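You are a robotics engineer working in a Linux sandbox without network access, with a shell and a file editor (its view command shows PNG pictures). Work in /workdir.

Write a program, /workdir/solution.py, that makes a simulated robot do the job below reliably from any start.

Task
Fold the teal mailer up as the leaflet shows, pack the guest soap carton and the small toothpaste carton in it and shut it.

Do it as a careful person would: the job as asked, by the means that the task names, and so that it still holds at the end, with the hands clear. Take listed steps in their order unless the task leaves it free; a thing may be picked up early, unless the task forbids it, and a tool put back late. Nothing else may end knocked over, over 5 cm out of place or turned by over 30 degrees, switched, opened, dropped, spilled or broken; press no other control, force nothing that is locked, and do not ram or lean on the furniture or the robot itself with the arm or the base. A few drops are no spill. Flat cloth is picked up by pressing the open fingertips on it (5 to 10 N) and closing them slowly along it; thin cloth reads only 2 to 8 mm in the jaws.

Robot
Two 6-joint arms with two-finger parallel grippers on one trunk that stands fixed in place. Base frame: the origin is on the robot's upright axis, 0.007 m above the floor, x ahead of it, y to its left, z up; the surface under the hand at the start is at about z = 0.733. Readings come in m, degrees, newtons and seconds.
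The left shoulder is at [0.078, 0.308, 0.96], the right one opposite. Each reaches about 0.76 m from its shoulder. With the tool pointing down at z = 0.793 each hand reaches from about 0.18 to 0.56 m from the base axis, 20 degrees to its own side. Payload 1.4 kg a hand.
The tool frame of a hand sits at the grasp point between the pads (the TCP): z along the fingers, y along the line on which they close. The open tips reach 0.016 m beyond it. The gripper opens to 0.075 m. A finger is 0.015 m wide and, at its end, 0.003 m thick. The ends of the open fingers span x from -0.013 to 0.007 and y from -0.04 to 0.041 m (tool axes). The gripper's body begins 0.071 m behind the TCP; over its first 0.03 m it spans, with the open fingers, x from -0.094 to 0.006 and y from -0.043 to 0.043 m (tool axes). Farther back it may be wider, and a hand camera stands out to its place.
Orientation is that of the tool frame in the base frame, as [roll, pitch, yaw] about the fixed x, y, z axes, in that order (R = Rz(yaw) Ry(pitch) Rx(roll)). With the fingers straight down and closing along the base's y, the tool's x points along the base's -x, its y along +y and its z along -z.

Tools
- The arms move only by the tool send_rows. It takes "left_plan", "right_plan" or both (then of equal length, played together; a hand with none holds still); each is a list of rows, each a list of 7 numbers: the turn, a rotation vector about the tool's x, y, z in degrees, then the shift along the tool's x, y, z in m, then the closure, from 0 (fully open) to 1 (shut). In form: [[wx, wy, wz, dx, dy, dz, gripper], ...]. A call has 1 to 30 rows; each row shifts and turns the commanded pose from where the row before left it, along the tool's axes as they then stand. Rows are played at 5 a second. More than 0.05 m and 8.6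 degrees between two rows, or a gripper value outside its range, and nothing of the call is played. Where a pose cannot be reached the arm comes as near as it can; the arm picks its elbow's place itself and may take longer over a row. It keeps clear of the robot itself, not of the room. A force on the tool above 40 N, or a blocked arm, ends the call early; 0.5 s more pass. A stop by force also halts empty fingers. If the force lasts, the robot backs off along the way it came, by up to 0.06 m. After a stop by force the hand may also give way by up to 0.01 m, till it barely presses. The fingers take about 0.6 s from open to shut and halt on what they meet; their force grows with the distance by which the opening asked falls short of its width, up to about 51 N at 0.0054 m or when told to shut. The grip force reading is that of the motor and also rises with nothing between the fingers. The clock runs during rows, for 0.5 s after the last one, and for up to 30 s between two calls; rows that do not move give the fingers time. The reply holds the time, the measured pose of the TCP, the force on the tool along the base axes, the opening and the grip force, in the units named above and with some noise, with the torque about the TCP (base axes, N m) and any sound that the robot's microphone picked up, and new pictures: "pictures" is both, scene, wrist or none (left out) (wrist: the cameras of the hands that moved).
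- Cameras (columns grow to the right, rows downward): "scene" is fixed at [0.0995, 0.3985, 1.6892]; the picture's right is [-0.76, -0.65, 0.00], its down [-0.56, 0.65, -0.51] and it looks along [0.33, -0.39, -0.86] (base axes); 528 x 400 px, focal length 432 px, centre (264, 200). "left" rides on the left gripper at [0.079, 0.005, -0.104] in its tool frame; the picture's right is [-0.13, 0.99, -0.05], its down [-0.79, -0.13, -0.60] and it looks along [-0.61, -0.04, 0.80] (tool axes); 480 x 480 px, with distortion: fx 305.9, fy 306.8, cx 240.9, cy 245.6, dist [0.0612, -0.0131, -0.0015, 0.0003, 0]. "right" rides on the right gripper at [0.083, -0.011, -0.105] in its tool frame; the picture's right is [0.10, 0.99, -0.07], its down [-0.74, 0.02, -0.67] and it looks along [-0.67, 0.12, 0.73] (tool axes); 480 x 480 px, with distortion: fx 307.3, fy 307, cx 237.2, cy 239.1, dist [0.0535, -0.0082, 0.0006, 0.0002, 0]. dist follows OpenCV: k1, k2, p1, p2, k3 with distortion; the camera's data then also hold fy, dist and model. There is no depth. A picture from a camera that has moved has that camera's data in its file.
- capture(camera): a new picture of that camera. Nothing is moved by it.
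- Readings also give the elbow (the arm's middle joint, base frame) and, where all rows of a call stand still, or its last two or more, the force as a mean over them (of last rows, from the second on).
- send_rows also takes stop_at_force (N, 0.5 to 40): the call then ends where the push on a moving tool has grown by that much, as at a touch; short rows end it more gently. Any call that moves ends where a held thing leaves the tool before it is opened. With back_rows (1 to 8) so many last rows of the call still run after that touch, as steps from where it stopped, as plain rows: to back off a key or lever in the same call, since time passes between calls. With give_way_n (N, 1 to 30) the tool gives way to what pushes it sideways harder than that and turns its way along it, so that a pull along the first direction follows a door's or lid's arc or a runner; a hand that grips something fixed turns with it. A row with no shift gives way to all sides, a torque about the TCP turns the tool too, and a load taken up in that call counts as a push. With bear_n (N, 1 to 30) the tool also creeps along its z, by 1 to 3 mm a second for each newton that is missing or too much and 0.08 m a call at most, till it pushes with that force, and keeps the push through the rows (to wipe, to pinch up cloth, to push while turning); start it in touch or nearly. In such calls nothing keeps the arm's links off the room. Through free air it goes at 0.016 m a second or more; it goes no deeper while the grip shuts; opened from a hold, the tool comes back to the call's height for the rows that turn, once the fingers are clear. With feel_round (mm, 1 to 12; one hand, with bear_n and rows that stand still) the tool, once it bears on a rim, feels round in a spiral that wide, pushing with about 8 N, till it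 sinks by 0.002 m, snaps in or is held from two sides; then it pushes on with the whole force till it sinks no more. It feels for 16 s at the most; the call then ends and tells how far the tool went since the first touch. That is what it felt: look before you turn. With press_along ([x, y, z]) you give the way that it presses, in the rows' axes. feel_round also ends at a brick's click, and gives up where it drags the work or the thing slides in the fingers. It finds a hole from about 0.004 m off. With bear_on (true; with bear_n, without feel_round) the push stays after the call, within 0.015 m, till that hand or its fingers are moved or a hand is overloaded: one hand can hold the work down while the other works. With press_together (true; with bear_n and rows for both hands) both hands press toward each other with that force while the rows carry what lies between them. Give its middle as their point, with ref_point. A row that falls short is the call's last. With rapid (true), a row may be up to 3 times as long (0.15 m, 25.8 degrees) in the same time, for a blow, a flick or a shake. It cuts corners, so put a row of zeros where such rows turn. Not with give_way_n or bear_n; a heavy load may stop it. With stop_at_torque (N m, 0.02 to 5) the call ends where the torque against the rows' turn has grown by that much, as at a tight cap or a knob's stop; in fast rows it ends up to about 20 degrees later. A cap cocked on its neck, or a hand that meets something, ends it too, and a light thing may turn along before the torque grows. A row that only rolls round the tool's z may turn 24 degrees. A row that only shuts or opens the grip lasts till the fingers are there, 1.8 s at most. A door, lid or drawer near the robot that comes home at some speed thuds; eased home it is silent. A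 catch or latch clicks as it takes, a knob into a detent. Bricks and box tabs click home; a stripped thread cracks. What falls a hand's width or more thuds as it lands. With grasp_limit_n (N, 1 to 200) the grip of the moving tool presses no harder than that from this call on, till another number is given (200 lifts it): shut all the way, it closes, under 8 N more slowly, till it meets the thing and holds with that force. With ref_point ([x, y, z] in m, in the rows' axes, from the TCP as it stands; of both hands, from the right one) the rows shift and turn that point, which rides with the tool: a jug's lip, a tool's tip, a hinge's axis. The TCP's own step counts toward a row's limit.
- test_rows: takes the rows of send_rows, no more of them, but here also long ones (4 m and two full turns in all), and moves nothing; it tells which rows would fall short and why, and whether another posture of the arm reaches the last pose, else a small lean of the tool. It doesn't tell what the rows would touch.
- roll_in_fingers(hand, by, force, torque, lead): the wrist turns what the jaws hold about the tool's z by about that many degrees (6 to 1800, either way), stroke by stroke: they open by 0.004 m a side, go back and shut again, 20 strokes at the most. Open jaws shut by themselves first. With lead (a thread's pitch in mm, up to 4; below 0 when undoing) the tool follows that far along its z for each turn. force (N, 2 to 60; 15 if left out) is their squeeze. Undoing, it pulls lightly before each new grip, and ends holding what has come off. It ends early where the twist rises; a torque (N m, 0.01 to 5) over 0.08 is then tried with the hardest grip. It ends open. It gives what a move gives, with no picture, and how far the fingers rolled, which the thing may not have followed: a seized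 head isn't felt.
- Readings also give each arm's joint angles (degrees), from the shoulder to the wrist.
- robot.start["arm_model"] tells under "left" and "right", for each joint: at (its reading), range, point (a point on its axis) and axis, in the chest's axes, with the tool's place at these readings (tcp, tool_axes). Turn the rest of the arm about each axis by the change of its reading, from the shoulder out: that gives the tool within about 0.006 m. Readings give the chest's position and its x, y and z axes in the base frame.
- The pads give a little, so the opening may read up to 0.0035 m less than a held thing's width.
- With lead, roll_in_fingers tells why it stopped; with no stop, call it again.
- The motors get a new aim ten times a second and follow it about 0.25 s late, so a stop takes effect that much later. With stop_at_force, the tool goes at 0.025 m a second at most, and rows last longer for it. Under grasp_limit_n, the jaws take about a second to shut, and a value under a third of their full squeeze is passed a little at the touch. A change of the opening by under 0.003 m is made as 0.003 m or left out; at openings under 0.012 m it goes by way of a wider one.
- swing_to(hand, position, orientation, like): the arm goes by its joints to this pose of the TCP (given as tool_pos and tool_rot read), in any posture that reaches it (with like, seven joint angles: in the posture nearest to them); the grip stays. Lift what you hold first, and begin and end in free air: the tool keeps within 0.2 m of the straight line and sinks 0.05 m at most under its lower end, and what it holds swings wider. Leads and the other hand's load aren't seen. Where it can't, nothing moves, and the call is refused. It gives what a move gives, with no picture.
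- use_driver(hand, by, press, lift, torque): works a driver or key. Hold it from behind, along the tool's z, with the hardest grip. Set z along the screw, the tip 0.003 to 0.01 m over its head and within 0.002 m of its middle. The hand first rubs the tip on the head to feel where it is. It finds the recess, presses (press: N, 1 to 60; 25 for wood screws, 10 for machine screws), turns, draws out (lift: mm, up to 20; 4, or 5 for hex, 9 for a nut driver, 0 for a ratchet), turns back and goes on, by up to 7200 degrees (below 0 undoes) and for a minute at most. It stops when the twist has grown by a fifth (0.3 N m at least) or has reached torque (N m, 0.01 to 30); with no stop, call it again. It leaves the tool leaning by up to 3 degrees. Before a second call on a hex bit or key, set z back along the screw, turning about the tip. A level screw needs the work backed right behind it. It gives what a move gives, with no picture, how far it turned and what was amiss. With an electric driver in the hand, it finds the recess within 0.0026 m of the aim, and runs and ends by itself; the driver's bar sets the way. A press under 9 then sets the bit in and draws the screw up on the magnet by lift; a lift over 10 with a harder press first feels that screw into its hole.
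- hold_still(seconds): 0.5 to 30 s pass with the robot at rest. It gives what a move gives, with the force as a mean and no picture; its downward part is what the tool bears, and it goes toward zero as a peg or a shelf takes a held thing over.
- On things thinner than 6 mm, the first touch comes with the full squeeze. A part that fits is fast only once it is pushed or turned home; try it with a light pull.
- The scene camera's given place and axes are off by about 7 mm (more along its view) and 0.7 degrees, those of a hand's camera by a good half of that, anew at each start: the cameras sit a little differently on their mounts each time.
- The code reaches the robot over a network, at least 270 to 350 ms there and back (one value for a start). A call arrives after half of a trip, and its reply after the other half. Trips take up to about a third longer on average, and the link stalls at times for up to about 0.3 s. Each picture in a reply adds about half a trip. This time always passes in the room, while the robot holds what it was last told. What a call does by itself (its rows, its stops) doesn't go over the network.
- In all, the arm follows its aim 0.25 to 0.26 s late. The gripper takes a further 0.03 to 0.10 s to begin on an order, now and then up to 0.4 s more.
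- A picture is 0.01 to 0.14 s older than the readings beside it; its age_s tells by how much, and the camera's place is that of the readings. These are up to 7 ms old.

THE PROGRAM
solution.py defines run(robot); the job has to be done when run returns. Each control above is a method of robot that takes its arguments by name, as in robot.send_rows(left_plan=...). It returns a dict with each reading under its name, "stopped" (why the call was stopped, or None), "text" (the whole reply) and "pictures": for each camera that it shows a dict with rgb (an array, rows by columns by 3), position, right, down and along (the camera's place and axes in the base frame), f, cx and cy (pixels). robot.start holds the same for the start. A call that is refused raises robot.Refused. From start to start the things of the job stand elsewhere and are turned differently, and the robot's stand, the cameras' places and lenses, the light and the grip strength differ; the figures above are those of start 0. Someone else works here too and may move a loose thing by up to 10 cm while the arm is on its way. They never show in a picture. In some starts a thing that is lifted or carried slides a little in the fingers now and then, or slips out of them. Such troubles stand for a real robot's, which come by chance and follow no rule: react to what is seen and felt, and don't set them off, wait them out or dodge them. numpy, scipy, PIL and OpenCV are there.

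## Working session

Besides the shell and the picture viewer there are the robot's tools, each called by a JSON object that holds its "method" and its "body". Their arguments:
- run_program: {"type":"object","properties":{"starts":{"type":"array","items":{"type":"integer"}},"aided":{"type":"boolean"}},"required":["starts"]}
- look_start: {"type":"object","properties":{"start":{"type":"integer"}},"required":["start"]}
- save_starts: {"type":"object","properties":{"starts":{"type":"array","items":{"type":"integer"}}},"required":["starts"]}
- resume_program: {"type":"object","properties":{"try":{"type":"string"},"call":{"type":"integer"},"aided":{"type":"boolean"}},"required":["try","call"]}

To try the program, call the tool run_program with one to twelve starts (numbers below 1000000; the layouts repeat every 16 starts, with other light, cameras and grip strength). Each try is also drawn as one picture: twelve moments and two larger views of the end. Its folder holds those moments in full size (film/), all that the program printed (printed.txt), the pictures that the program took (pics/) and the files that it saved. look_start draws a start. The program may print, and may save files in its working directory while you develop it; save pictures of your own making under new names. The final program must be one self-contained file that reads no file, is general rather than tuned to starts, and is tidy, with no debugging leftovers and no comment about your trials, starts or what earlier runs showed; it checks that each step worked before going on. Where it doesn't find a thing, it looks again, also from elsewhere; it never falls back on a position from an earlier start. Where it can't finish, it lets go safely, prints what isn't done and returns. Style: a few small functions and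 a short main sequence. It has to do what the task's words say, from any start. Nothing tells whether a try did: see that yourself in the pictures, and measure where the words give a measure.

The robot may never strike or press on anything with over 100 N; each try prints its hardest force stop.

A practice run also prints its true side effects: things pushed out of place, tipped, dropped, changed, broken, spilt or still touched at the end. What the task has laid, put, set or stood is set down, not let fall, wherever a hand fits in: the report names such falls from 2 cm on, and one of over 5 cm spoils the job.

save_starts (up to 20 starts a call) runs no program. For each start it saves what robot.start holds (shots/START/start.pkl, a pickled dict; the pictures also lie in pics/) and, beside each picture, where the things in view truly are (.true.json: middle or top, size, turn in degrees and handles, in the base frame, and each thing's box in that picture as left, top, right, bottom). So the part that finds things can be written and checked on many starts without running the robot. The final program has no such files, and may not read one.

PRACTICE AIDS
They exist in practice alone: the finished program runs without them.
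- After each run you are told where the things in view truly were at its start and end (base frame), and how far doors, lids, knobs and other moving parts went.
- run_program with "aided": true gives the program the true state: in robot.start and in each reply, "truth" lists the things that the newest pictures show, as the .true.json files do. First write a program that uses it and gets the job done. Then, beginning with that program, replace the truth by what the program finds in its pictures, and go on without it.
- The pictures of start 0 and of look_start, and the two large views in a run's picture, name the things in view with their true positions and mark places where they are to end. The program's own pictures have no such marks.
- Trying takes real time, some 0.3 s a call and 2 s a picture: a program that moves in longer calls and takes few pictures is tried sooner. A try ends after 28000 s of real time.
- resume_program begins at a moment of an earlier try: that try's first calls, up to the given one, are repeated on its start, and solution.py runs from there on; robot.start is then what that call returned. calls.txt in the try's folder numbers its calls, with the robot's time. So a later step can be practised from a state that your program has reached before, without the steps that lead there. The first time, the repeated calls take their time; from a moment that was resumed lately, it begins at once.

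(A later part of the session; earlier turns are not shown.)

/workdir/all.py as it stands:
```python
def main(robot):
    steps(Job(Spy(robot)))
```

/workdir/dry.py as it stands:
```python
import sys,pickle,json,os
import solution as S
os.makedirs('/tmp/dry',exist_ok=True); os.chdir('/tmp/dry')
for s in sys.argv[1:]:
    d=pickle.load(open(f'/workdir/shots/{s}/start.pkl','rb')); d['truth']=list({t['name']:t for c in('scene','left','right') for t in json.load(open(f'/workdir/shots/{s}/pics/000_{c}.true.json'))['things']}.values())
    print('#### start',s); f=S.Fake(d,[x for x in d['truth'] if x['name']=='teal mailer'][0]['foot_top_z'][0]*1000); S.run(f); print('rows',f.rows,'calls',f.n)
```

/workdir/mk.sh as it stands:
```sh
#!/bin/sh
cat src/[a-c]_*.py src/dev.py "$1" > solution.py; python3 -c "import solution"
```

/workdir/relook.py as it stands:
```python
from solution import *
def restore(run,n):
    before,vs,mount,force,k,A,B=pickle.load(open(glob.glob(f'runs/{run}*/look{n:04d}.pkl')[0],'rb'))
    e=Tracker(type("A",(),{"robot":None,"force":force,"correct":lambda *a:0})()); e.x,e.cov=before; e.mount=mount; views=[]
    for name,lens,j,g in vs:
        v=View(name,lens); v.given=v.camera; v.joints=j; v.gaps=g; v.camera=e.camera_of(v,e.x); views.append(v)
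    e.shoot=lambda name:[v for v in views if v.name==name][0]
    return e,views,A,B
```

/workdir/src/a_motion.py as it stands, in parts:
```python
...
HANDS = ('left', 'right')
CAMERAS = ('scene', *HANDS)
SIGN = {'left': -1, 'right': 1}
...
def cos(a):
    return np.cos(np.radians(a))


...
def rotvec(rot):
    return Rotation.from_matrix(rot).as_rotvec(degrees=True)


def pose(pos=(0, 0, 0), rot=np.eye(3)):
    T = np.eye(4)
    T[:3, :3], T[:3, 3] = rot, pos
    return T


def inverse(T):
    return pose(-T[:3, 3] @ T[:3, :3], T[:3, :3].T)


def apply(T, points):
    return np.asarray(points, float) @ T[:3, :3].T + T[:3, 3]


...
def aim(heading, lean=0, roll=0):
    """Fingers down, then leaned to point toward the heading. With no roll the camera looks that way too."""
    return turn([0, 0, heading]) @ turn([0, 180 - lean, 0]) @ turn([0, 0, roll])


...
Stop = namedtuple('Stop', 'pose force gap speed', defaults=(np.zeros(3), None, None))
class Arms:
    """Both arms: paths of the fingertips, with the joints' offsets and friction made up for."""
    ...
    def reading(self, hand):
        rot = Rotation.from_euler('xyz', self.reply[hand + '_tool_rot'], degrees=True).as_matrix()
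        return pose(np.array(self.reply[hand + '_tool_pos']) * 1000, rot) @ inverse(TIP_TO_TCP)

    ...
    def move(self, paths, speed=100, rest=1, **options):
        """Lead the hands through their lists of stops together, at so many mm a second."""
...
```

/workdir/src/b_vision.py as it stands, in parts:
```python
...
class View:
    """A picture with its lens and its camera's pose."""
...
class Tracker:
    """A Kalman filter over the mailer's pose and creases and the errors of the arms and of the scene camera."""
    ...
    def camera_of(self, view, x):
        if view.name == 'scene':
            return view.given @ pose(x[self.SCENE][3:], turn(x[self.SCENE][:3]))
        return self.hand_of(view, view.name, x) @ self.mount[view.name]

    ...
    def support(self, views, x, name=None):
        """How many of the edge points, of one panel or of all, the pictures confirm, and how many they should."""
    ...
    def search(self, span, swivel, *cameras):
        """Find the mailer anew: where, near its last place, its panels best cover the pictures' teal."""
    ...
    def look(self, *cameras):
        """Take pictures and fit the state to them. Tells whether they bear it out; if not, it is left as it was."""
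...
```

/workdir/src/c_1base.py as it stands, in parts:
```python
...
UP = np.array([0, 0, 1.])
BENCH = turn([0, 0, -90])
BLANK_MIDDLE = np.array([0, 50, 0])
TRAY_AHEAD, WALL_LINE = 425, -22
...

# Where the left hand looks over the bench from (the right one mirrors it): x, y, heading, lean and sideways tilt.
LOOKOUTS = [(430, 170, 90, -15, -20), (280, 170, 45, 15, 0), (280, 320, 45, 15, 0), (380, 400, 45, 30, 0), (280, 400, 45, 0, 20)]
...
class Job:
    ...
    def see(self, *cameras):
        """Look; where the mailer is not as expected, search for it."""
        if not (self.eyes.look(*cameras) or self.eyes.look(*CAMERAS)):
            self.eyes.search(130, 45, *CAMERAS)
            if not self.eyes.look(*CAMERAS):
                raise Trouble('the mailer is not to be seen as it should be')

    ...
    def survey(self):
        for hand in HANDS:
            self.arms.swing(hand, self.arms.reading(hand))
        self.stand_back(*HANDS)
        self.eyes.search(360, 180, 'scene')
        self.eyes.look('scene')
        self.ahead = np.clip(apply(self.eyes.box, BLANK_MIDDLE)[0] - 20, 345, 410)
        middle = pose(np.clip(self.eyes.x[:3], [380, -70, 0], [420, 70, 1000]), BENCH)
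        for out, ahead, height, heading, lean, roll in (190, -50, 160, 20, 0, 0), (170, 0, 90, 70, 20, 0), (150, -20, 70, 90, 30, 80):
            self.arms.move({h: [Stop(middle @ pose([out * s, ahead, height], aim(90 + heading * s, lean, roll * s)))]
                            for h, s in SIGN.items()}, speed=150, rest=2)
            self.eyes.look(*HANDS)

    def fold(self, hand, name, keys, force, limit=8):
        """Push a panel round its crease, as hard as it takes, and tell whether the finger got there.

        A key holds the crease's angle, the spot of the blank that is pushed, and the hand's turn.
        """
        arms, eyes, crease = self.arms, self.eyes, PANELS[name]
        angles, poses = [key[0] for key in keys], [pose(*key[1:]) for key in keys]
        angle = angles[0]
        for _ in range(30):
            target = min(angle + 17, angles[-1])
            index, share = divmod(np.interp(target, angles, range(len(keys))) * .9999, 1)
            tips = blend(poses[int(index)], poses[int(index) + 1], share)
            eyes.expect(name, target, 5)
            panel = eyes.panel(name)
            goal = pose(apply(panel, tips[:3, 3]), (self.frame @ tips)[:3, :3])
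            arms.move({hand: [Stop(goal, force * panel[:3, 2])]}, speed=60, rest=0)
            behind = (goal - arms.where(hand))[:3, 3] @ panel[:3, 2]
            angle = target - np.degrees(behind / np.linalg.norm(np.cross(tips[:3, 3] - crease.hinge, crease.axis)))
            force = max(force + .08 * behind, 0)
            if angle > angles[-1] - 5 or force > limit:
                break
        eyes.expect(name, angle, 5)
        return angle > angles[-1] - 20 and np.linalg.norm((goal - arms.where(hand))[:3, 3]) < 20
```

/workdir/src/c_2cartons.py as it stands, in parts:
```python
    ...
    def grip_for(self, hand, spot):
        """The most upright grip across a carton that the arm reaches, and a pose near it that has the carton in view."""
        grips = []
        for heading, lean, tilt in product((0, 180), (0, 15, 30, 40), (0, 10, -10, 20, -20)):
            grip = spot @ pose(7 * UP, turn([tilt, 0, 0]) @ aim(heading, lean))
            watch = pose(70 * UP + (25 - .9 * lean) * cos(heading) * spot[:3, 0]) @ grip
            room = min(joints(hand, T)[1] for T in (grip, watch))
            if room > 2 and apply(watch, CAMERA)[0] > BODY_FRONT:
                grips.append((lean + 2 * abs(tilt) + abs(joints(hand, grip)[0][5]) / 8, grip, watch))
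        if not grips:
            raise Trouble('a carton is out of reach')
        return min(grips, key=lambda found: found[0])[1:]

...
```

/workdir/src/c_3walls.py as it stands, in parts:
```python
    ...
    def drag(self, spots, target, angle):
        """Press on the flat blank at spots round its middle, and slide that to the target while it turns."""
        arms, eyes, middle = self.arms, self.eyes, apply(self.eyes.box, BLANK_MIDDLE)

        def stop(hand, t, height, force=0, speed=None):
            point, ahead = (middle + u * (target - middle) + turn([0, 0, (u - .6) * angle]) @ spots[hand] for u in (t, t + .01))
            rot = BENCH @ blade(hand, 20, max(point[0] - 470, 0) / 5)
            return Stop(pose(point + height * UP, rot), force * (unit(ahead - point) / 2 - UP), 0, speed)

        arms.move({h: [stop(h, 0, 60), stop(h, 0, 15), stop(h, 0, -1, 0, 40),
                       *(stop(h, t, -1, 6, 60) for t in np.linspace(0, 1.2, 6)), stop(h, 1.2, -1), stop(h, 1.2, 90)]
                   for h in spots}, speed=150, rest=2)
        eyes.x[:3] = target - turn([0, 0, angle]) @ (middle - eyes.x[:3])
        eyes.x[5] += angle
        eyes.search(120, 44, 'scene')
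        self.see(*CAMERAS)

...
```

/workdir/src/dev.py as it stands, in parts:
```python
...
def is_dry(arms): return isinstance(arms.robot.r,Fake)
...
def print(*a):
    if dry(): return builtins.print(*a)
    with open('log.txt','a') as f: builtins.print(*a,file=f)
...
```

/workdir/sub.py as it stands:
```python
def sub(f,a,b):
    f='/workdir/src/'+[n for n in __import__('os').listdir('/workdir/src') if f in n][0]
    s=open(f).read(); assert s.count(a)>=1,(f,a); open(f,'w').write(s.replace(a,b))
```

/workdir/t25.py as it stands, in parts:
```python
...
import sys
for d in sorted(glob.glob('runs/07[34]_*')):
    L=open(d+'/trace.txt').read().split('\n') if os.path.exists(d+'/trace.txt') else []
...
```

```bash
cd /workdir && cat remap.py && python3 remap.py t 074_start1:48 074_start1:50 074_start1:21 074_start11:27
```

```text
from solution import *
import solution as S
P=builtins.print
def remap(f):
    x,mount,hand,reply,last=pickle.load(open(f,'rb'))
    R=type('R',(),{'start':reply,'capture':lambda s,camera:last})()
    e=Tracker(Arms(R)); e.x=x; e.mount=mount
    m=TableMap(e,hand); m.truth={t['name']:t for t in last['truth']}; m.view=e.shoot(hand); m.eyes=e; m.hand=hand
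    return m
def panel(m,carton,S_=300):
    b=m.match(carton); t=m.truth.get(CNAME[carton]); im=np.uint8(m.view.rgb).copy()
    def rect(h,x,y,z): return apply(pose([x,y,z],turn([0,0,h])),np.array([(1,1,0),(1,-1,0),(-1,-1,0),(-1,1,0)])*[carton.length/2,carton.width/2,0])
    cv2.polylines(im,[np.int32(m.view.pixels(rect(*b[1:4],m.level+19)))],True,(255,0,0),1)
    im=cv2.resize(im[::-1,::-1],(S_,S_),interpolation=cv2.INTER_AREA)
    c=np.array(t['centre'][:2])*1000 if t else np.array(b[2:4]); i,j=np.int32((c-GRID[0,0,:2])/CELL)
    r=np.clip(m.redness[1]/carton.redness,-1,1); v=np.uint8(np.dstack([128+127*r,128+80*m.rough,128-127*r])*(.35+.65*m.known[...,None]))
    v=np.pad(v,((50,50),(50,50),(0,0)))[i:i+100,j:j+100][::-1,::-1]
    return np.vstack([im,cv2.resize(v,(S_,S_),interpolation=cv2.INTER_NEAREST)]),b,t
if __name__=='__main__':
    out=[]
    for a in sys.argv[2:]:
        run,n=a.split(':'); p,b,t=panel(remap(f'runs/{run}/map{int(n):04d}.pkl'),{'s':SOAP,'t':TOOTHPASTE}[sys.argv[1]],260); out.append(p); P(a,np.round(b,2),t and (t['centre'],t['yaw']))
    cv2.imwrite('v/a.png',np.hstack(out)[...,::-1])
074_start1:48 [   0.6   20.   550.  -125. ] ([0.527, -0.141, 0.751], 20.0)
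074_start1:50 [   0.4  -30.   570.  -142.5] ([0.527, -0.141, 0.751], 20.0)
074_start1:21 [   0.8   20.   530.  -142.5] ([0.527, -0.141, 0.751], 20.0)
074_start11:27 [   0.1  -50.   590.  -325. ] ([0.239, -0.553, 0.756], 106.0)
```

View /workdir/v/a.png

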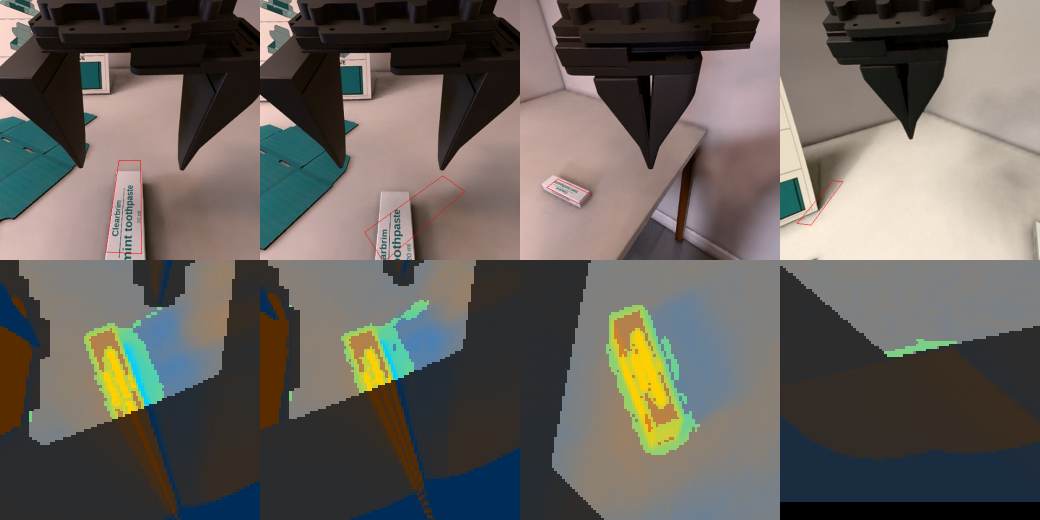

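```bash
cd /workdir && python3 - <<'E'
from sub import sub
sub('2cartons',"""            watch = pose(70 * UP + (25 - .9 * lean) * cos(heading) * spot[:3, 0]) @ grip
""","""            camera = inverse(spot) @ pose(70 * UP) @ grip @ self.eyes.mount[hand]
            ray = camera[:3, :3] @ [0, -.33, 1]
            watch = pose(70 * UP + (ray[0] / ray[2] * (camera[2, 3] - 19) - camera[0, 3]) * spot[:3, 0]) @ grip
""")
s=open('src/c_1base.py').read()
a=s.index("        self.eyes.look('scene')\n        self.ahead"); b=s.index('    def fold(')
new='''        middle = pose(np.clip(self.eyes.x[:3], [380, -70, 0], [420, 70, 1000]), BENCH)
        for i, (out, ahead, height, heading, lean, roll) in enumerate(SURVEY):
            self.arms.move({h: [Stop(middle @ pose([out * s, ahead, height], aim(90 + heading * s, lean, roll * s)))]
                            for h, s in SIGN.items()}, speed=150, rest=2)
            if i == 0:
                self.eyes.search(300, 180, *CAMERAS)
            self.eyes.look(*CAMERAS)
        self.see(*CAMERAS)
        self.ahead = np.clip(apply(self.eyes.box, BLANK_MIDDLE)[0] - 20, 345, 410)

'''
open('src/c_1base.py','w').write(s[:a]+new+s[b:])
sub('1base',"# Where the left hand looks over","""# Where the hands first look at the blank from: out to the side, ahead, height, heading, lean and roll.
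SURVEY = [(190, -50, 160, 20, 0, 0), (170, 0, 90, 70, 20, 0), (150, -20, 70, 90, 30, 80)]

# Where the left hand looks over""")
sub('3walls',"eyes.search(120, 44, 'scene')","eyes.search(120, 44, *CAMERAS)")
E
cat > t27.py <<'E'
from relook import *
import time
for d in sorted(glob.glob('runs/07[34]_*'))+['runs/064_start4','runs/064_start7']:
    e,vs,A,B=restore(d[5:],5); e2,v2,_,_=restore(d[5:],8); e.mount=e2.mount; vs+=v2
    t=Tracker(e.arms); t.mount=e.mount; t.x[:2]=e.x[:2]; t.x[5]=e.x[5]; t.shoot=e.shoot
    for v in vs: v.camera=t.camera_of(v,t.x)
    t0=time.time(); t.search(300,180,*CAMERAS); a=t.x[[0,1,5]].copy(); t1=time.time()-t0; ok=t.look(*CAMERAS)
    builtins.print(d[5:],a,t.x[[0,1,2,5]],'true',B[:3,3],round(rotvec(B[:3,:3])[2]),ok,[t.support([v],t.x) for v in vs].__repr__().replace('np.int64',''),round(t1,1))
E
./mk.sh all.py; python3 t27.py
```

```text
073_start0 [ 450. -110. -130.] [ 436.6 -125.8  731.5 -131.5] true [ 444.4 -120.9  735. ] -132 True [((310), (317)), ((159), (201)), ((186), (193))] 7.0
073_start1 [510.  90. -10.] [500.   91.1 737.3  -8.4] true [503.  91. 741.] -8 True [((129), (140)), ((202), (226)), ((107), (141))] 6.9
073_start2 [ 480. -210. -135.] [ 472.5 -227.3  743.  -136.3] true [ 470.  -224.6  750. ] -137 True [((311), (319)), ((54), (57)), ((202), (217))] 6.6
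073_start3 [340.  90. -40.] [332.6  91.8 738.5 -35.2] true [329.6  88.4 741. ] -35 True [((146), (175)), ((154), (160)), ((99), (111))] 6.3
073_start5 [350.  10. -95.] [334.5  15.3 743.1 -95. ] true [334.  16. 749.] -96 True [((108), (142)), ((161), (176)), ((192), (207))] 7.2
073_start6 [460. -90. -55.] [465.9 -97.2 742.1 -54.4] true [465.2 -96.  745. ] -54 True [((122), (131)), ((137), (145)), ((156), (202))] 7.6
073_start8 [ 430.   20. -100.] [436.    7.  753.4 -99. ] true [429.7  10.6 748. ] -99 True [((271), (281)), ((203), (225)), ((167), (185))] 7.2
073_start9 [ 420. -110.  -55.] [ 428.7 -107.2  739.   -57.1] true [ 424.3 -105.   736. ] -57 True [((323), (325)), ((184), (194)), ((149), (196))] 6.7
074_start1 [ 330.  -60. -100.] [ 327.9  -70.5  743.2 -101.4] true [327.7 -64.6 746. ] -102 True [((213), (224)), ((167), (187)), ((142), (148))] 6.9
074_start10 [ 380.  -60. -425.] [ 385.2  -60.4  735.2 -423.8] true [388.  -58.3 732. ] -64 True [((59), (60)), ((184), (194)), ((154), (188))] 6.9
074_start11 [ 280. -150.  -90.] [ 290.9 -143.5  748.9  -91.1] true [ 284.2 -149.   748. ] -91 True [((321), (323)), ((92), (96)), ((141), (148))] 7.2
074_start12 [ 440. -100. -100.] [ 435.6  -90.4  733.1 -101.3] true [436.6 -98.8 737. ] -102 True [((188), (191)), ((148), (180)), ((240), (260))] 7.4
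074_start14 [ 330.  -60. -100.] [ 327.9  -70.5  743.2 -101.4] true [327.7 -64.6 746. ] -102 True [((213), (224)), ((167), (187)), ((142), (148))] 7.0
074_start15 [ 450.  -50. -135.] [ 441.   -34.6  739.1 -134.5] true [445.6 -34.  746. ] -134 True [((190), (205)), ((160), (202)), ((168), (184))] 7.0
074_start2 [ 480. -210. -135.] [ 472.5 -227.1  742.6 -136.3] true [ 470.  -224.6  750. ] -137 True [((311), (319)), ((54), (57)), ((203), (218))] 6.7
074_start3 [340.  90. -40.] [332.6  91.4 738.2 -35.3] true [329.6  88.4 741. ] -35 True [((147), (176)), ((154), (161)), ((100), (110))] 6.3
064_start4 [ 430. -180.  -95.] [ 443.8 -177.7  749.1  -98.1] true [ 442.  -177.2  747. ] -98 True [((136), (140)), ((105), (114)), ((205), (217))] 6.5
064_start7 [ 360.  -70. -105.] [ 367.4  -66.1  745.4 -101.7] true [363.6 -65.4 745. ] -102 True [((90), (94)), ((168), (190)), ((173), (186))] 6.6
```

```bash
cd /workdir && sed -i "s|runs/{run}\*/look|runs/{run}/look|" relook.py && grep -A9 'ck 2' runs/064_start1/log.txt | cut -c1-170; python3 - <<'E'
from sub import sub
sub('vision',"[*spots[k, :2], headings[i]]","[*spots[k, :2], (headings[i] + 180) % 360 - 180]")
sub('3walls',"""            target = np.array([self.ahead, 10, middle[2]])
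""","""            target = np.array([self.ahead if abs(angle) > 50 else BLANK_AHEAD, 10, middle[2]])
            under_robot = apply(eyes.box, [-225, -50, 0])[0] < SHOULDER_PLATE
""")
sub('3walls',"> 20 or abs(angle) > 12:","> 20 or abs(angle) > 12 or under_robot:")
sub('1base',"TRAY_AHEAD, WALL_LINE = 425, -22","BLANK_AHEAD, TRAY_AHEAD, SHOULDER_PLATE, WALL_LINE = 406, 425, 167, -22")
E
./mk.sh all.py; python3 dry.py 11 2>&1 | cut -c1-200 | head -70
```

```text
== ck 2 call 47
[54] look s186/187 l92/111 r59/71 [406 -51  -5] err[-6  0 -3] 
[58] look r40/49 s203/220 [406 -51  -5] err[-6  0 -4] 
[68] rather True [ 1999 23000 55707]
[104] look s162/179 l134/147 r211/220 [405 -35  -9] err[-6 -2 -2] front=88/87 back=84/84 fearR=-10/-9 bearR=-9/nan fearL=-9/-9 bearL=-6/-6
== ck 3 call 104
[106] look FAILED r9/71 [405 -35  -9] err[-6 -2 -2] 
[110] look s153/170 l135/146 r64/79 [404 -35  -9] err[-7 -2 -2] 
[120] look s101/105 l146/158 r192/216 [420   4 -62] err[-7 -1  0] back=81/nan
[122] look l48/50 [420   5 -62] err[-8 -1 -1] 
#### start 11
== ck 1 call 6
EXC KeyError('left') [('steps', 1566), ('make_room', 877), ('pick', 835), ('grip_for', 816)]
rows 141 calls 13
```

```bash
cd /workdir && python3 - <<'E'
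from sub import sub
sub('dev',"""    if is_dry(self.arms): return True
    before""","""    if is_dry(self.arms):
        for h in HANDS: self.mount.setdefault(h,inverse(Arms(spy).reading(h))@View(h,spy.start['pictures'][h]).camera)
        return True
    before""")
E
./mk.sh all.py; python3 dry.py 11 2>&1 | cut -c1-200 | head -70
```

```text
#### start 11
== ck 1 call 6
== ck 2 call 25
  !! call 30 drag lbody cam 0 @8
  !! call 55 fold r body/lid  -12 @1; r body/flap  -12 @1; r cyl/flap  -6 @1; r motor/flap  -8 @1
  !! call 57 fold_walls r fing/lid  -9 @11; r cyl/flap  -19 @11
  !! call 58 fold_walls r fing/flap  -8 @14
== ck 3 call 59
  !! call 61 carry r fing/wing+  -9 @4; r body/wing+  -13 @4
== ck 4 call 74
  !! call 76 hold_front l fing/front  -4 @10
  !! call 105 hold_front r fing/front  -4 @10
== ck 5 call 130
  !! call 134 hold_side l fing/back ear-  -1 @8; arms motor-motor -1 @8
  !! call 145 fold r fing/inner+  -1 @3
  !! call 151 fold_side r body/inner+  -10 @1
  !! call 152 fold_side arms motor-motor -3 @2
  !! call 153 fold_side r cyl/inner+  -1 @1
  !! call 155 seat_tabs r fing/front ear+  -3 @4; r fing/outer+  -6 @4; r fing/top+  -6 @4; r fing/inner+  -7 @4
  !! call 156 seat_tabs r fing/back ear+  -1 @0; r cyl/inner+  -9 @0
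  !! call 160 hold_side r fing/outer+  -3 @12; r fing/top+  -3 @7; r fing/inner+  -3 @12
  !! call 171 fold l fing/inner-  -1 @3
  !! call 177 fold_side l body/inner-  -10 @1
  !! call 178 fold_side arms motor-motor -3 @2
  !! call 179 fold_side l cyl/inner-  -1 @1
  !! call 181 seat_tabs l fing/outer-  -6 @4; l fing/top-  -6 @4; l fing/inner-  -7 @4; l fing/front ear-  -3 @4
  !! call 182 seat_tabs l fing/back ear-  -1 @0; l cyl/inner-  -9 @0
== ck 6 call 187
  !! call 199 set_down l motor/flap  -5 @11
== ck 7 call 202
== ck 8 call 216
  !! call 222 break_flap r fing/flap  -1 @0
  !! call 226 fold_flap r body/flap  -10 @15
  !! call 233 fold_wing r fing/wing+  -2 @2
  !! call 236 fold_wing r body/wing+  -1 @1
  !! call 237 fold_wing r fing/wing+  -2 @0; r fing/lid  -2 @0
  !! call 244 fold_wing l fing/wing-  -2 @1
  !! call 247 fold_wing l body/wing-  -1 @1
  !! call 248 fold_wing l fing/wing-  -2 @0; l fing/lid  -2 @0
== ck 9 call 256
  !! call 262 tuck r fing/flap  -4 @5
== ck 10 call 274
rows 2387 calls 274
```

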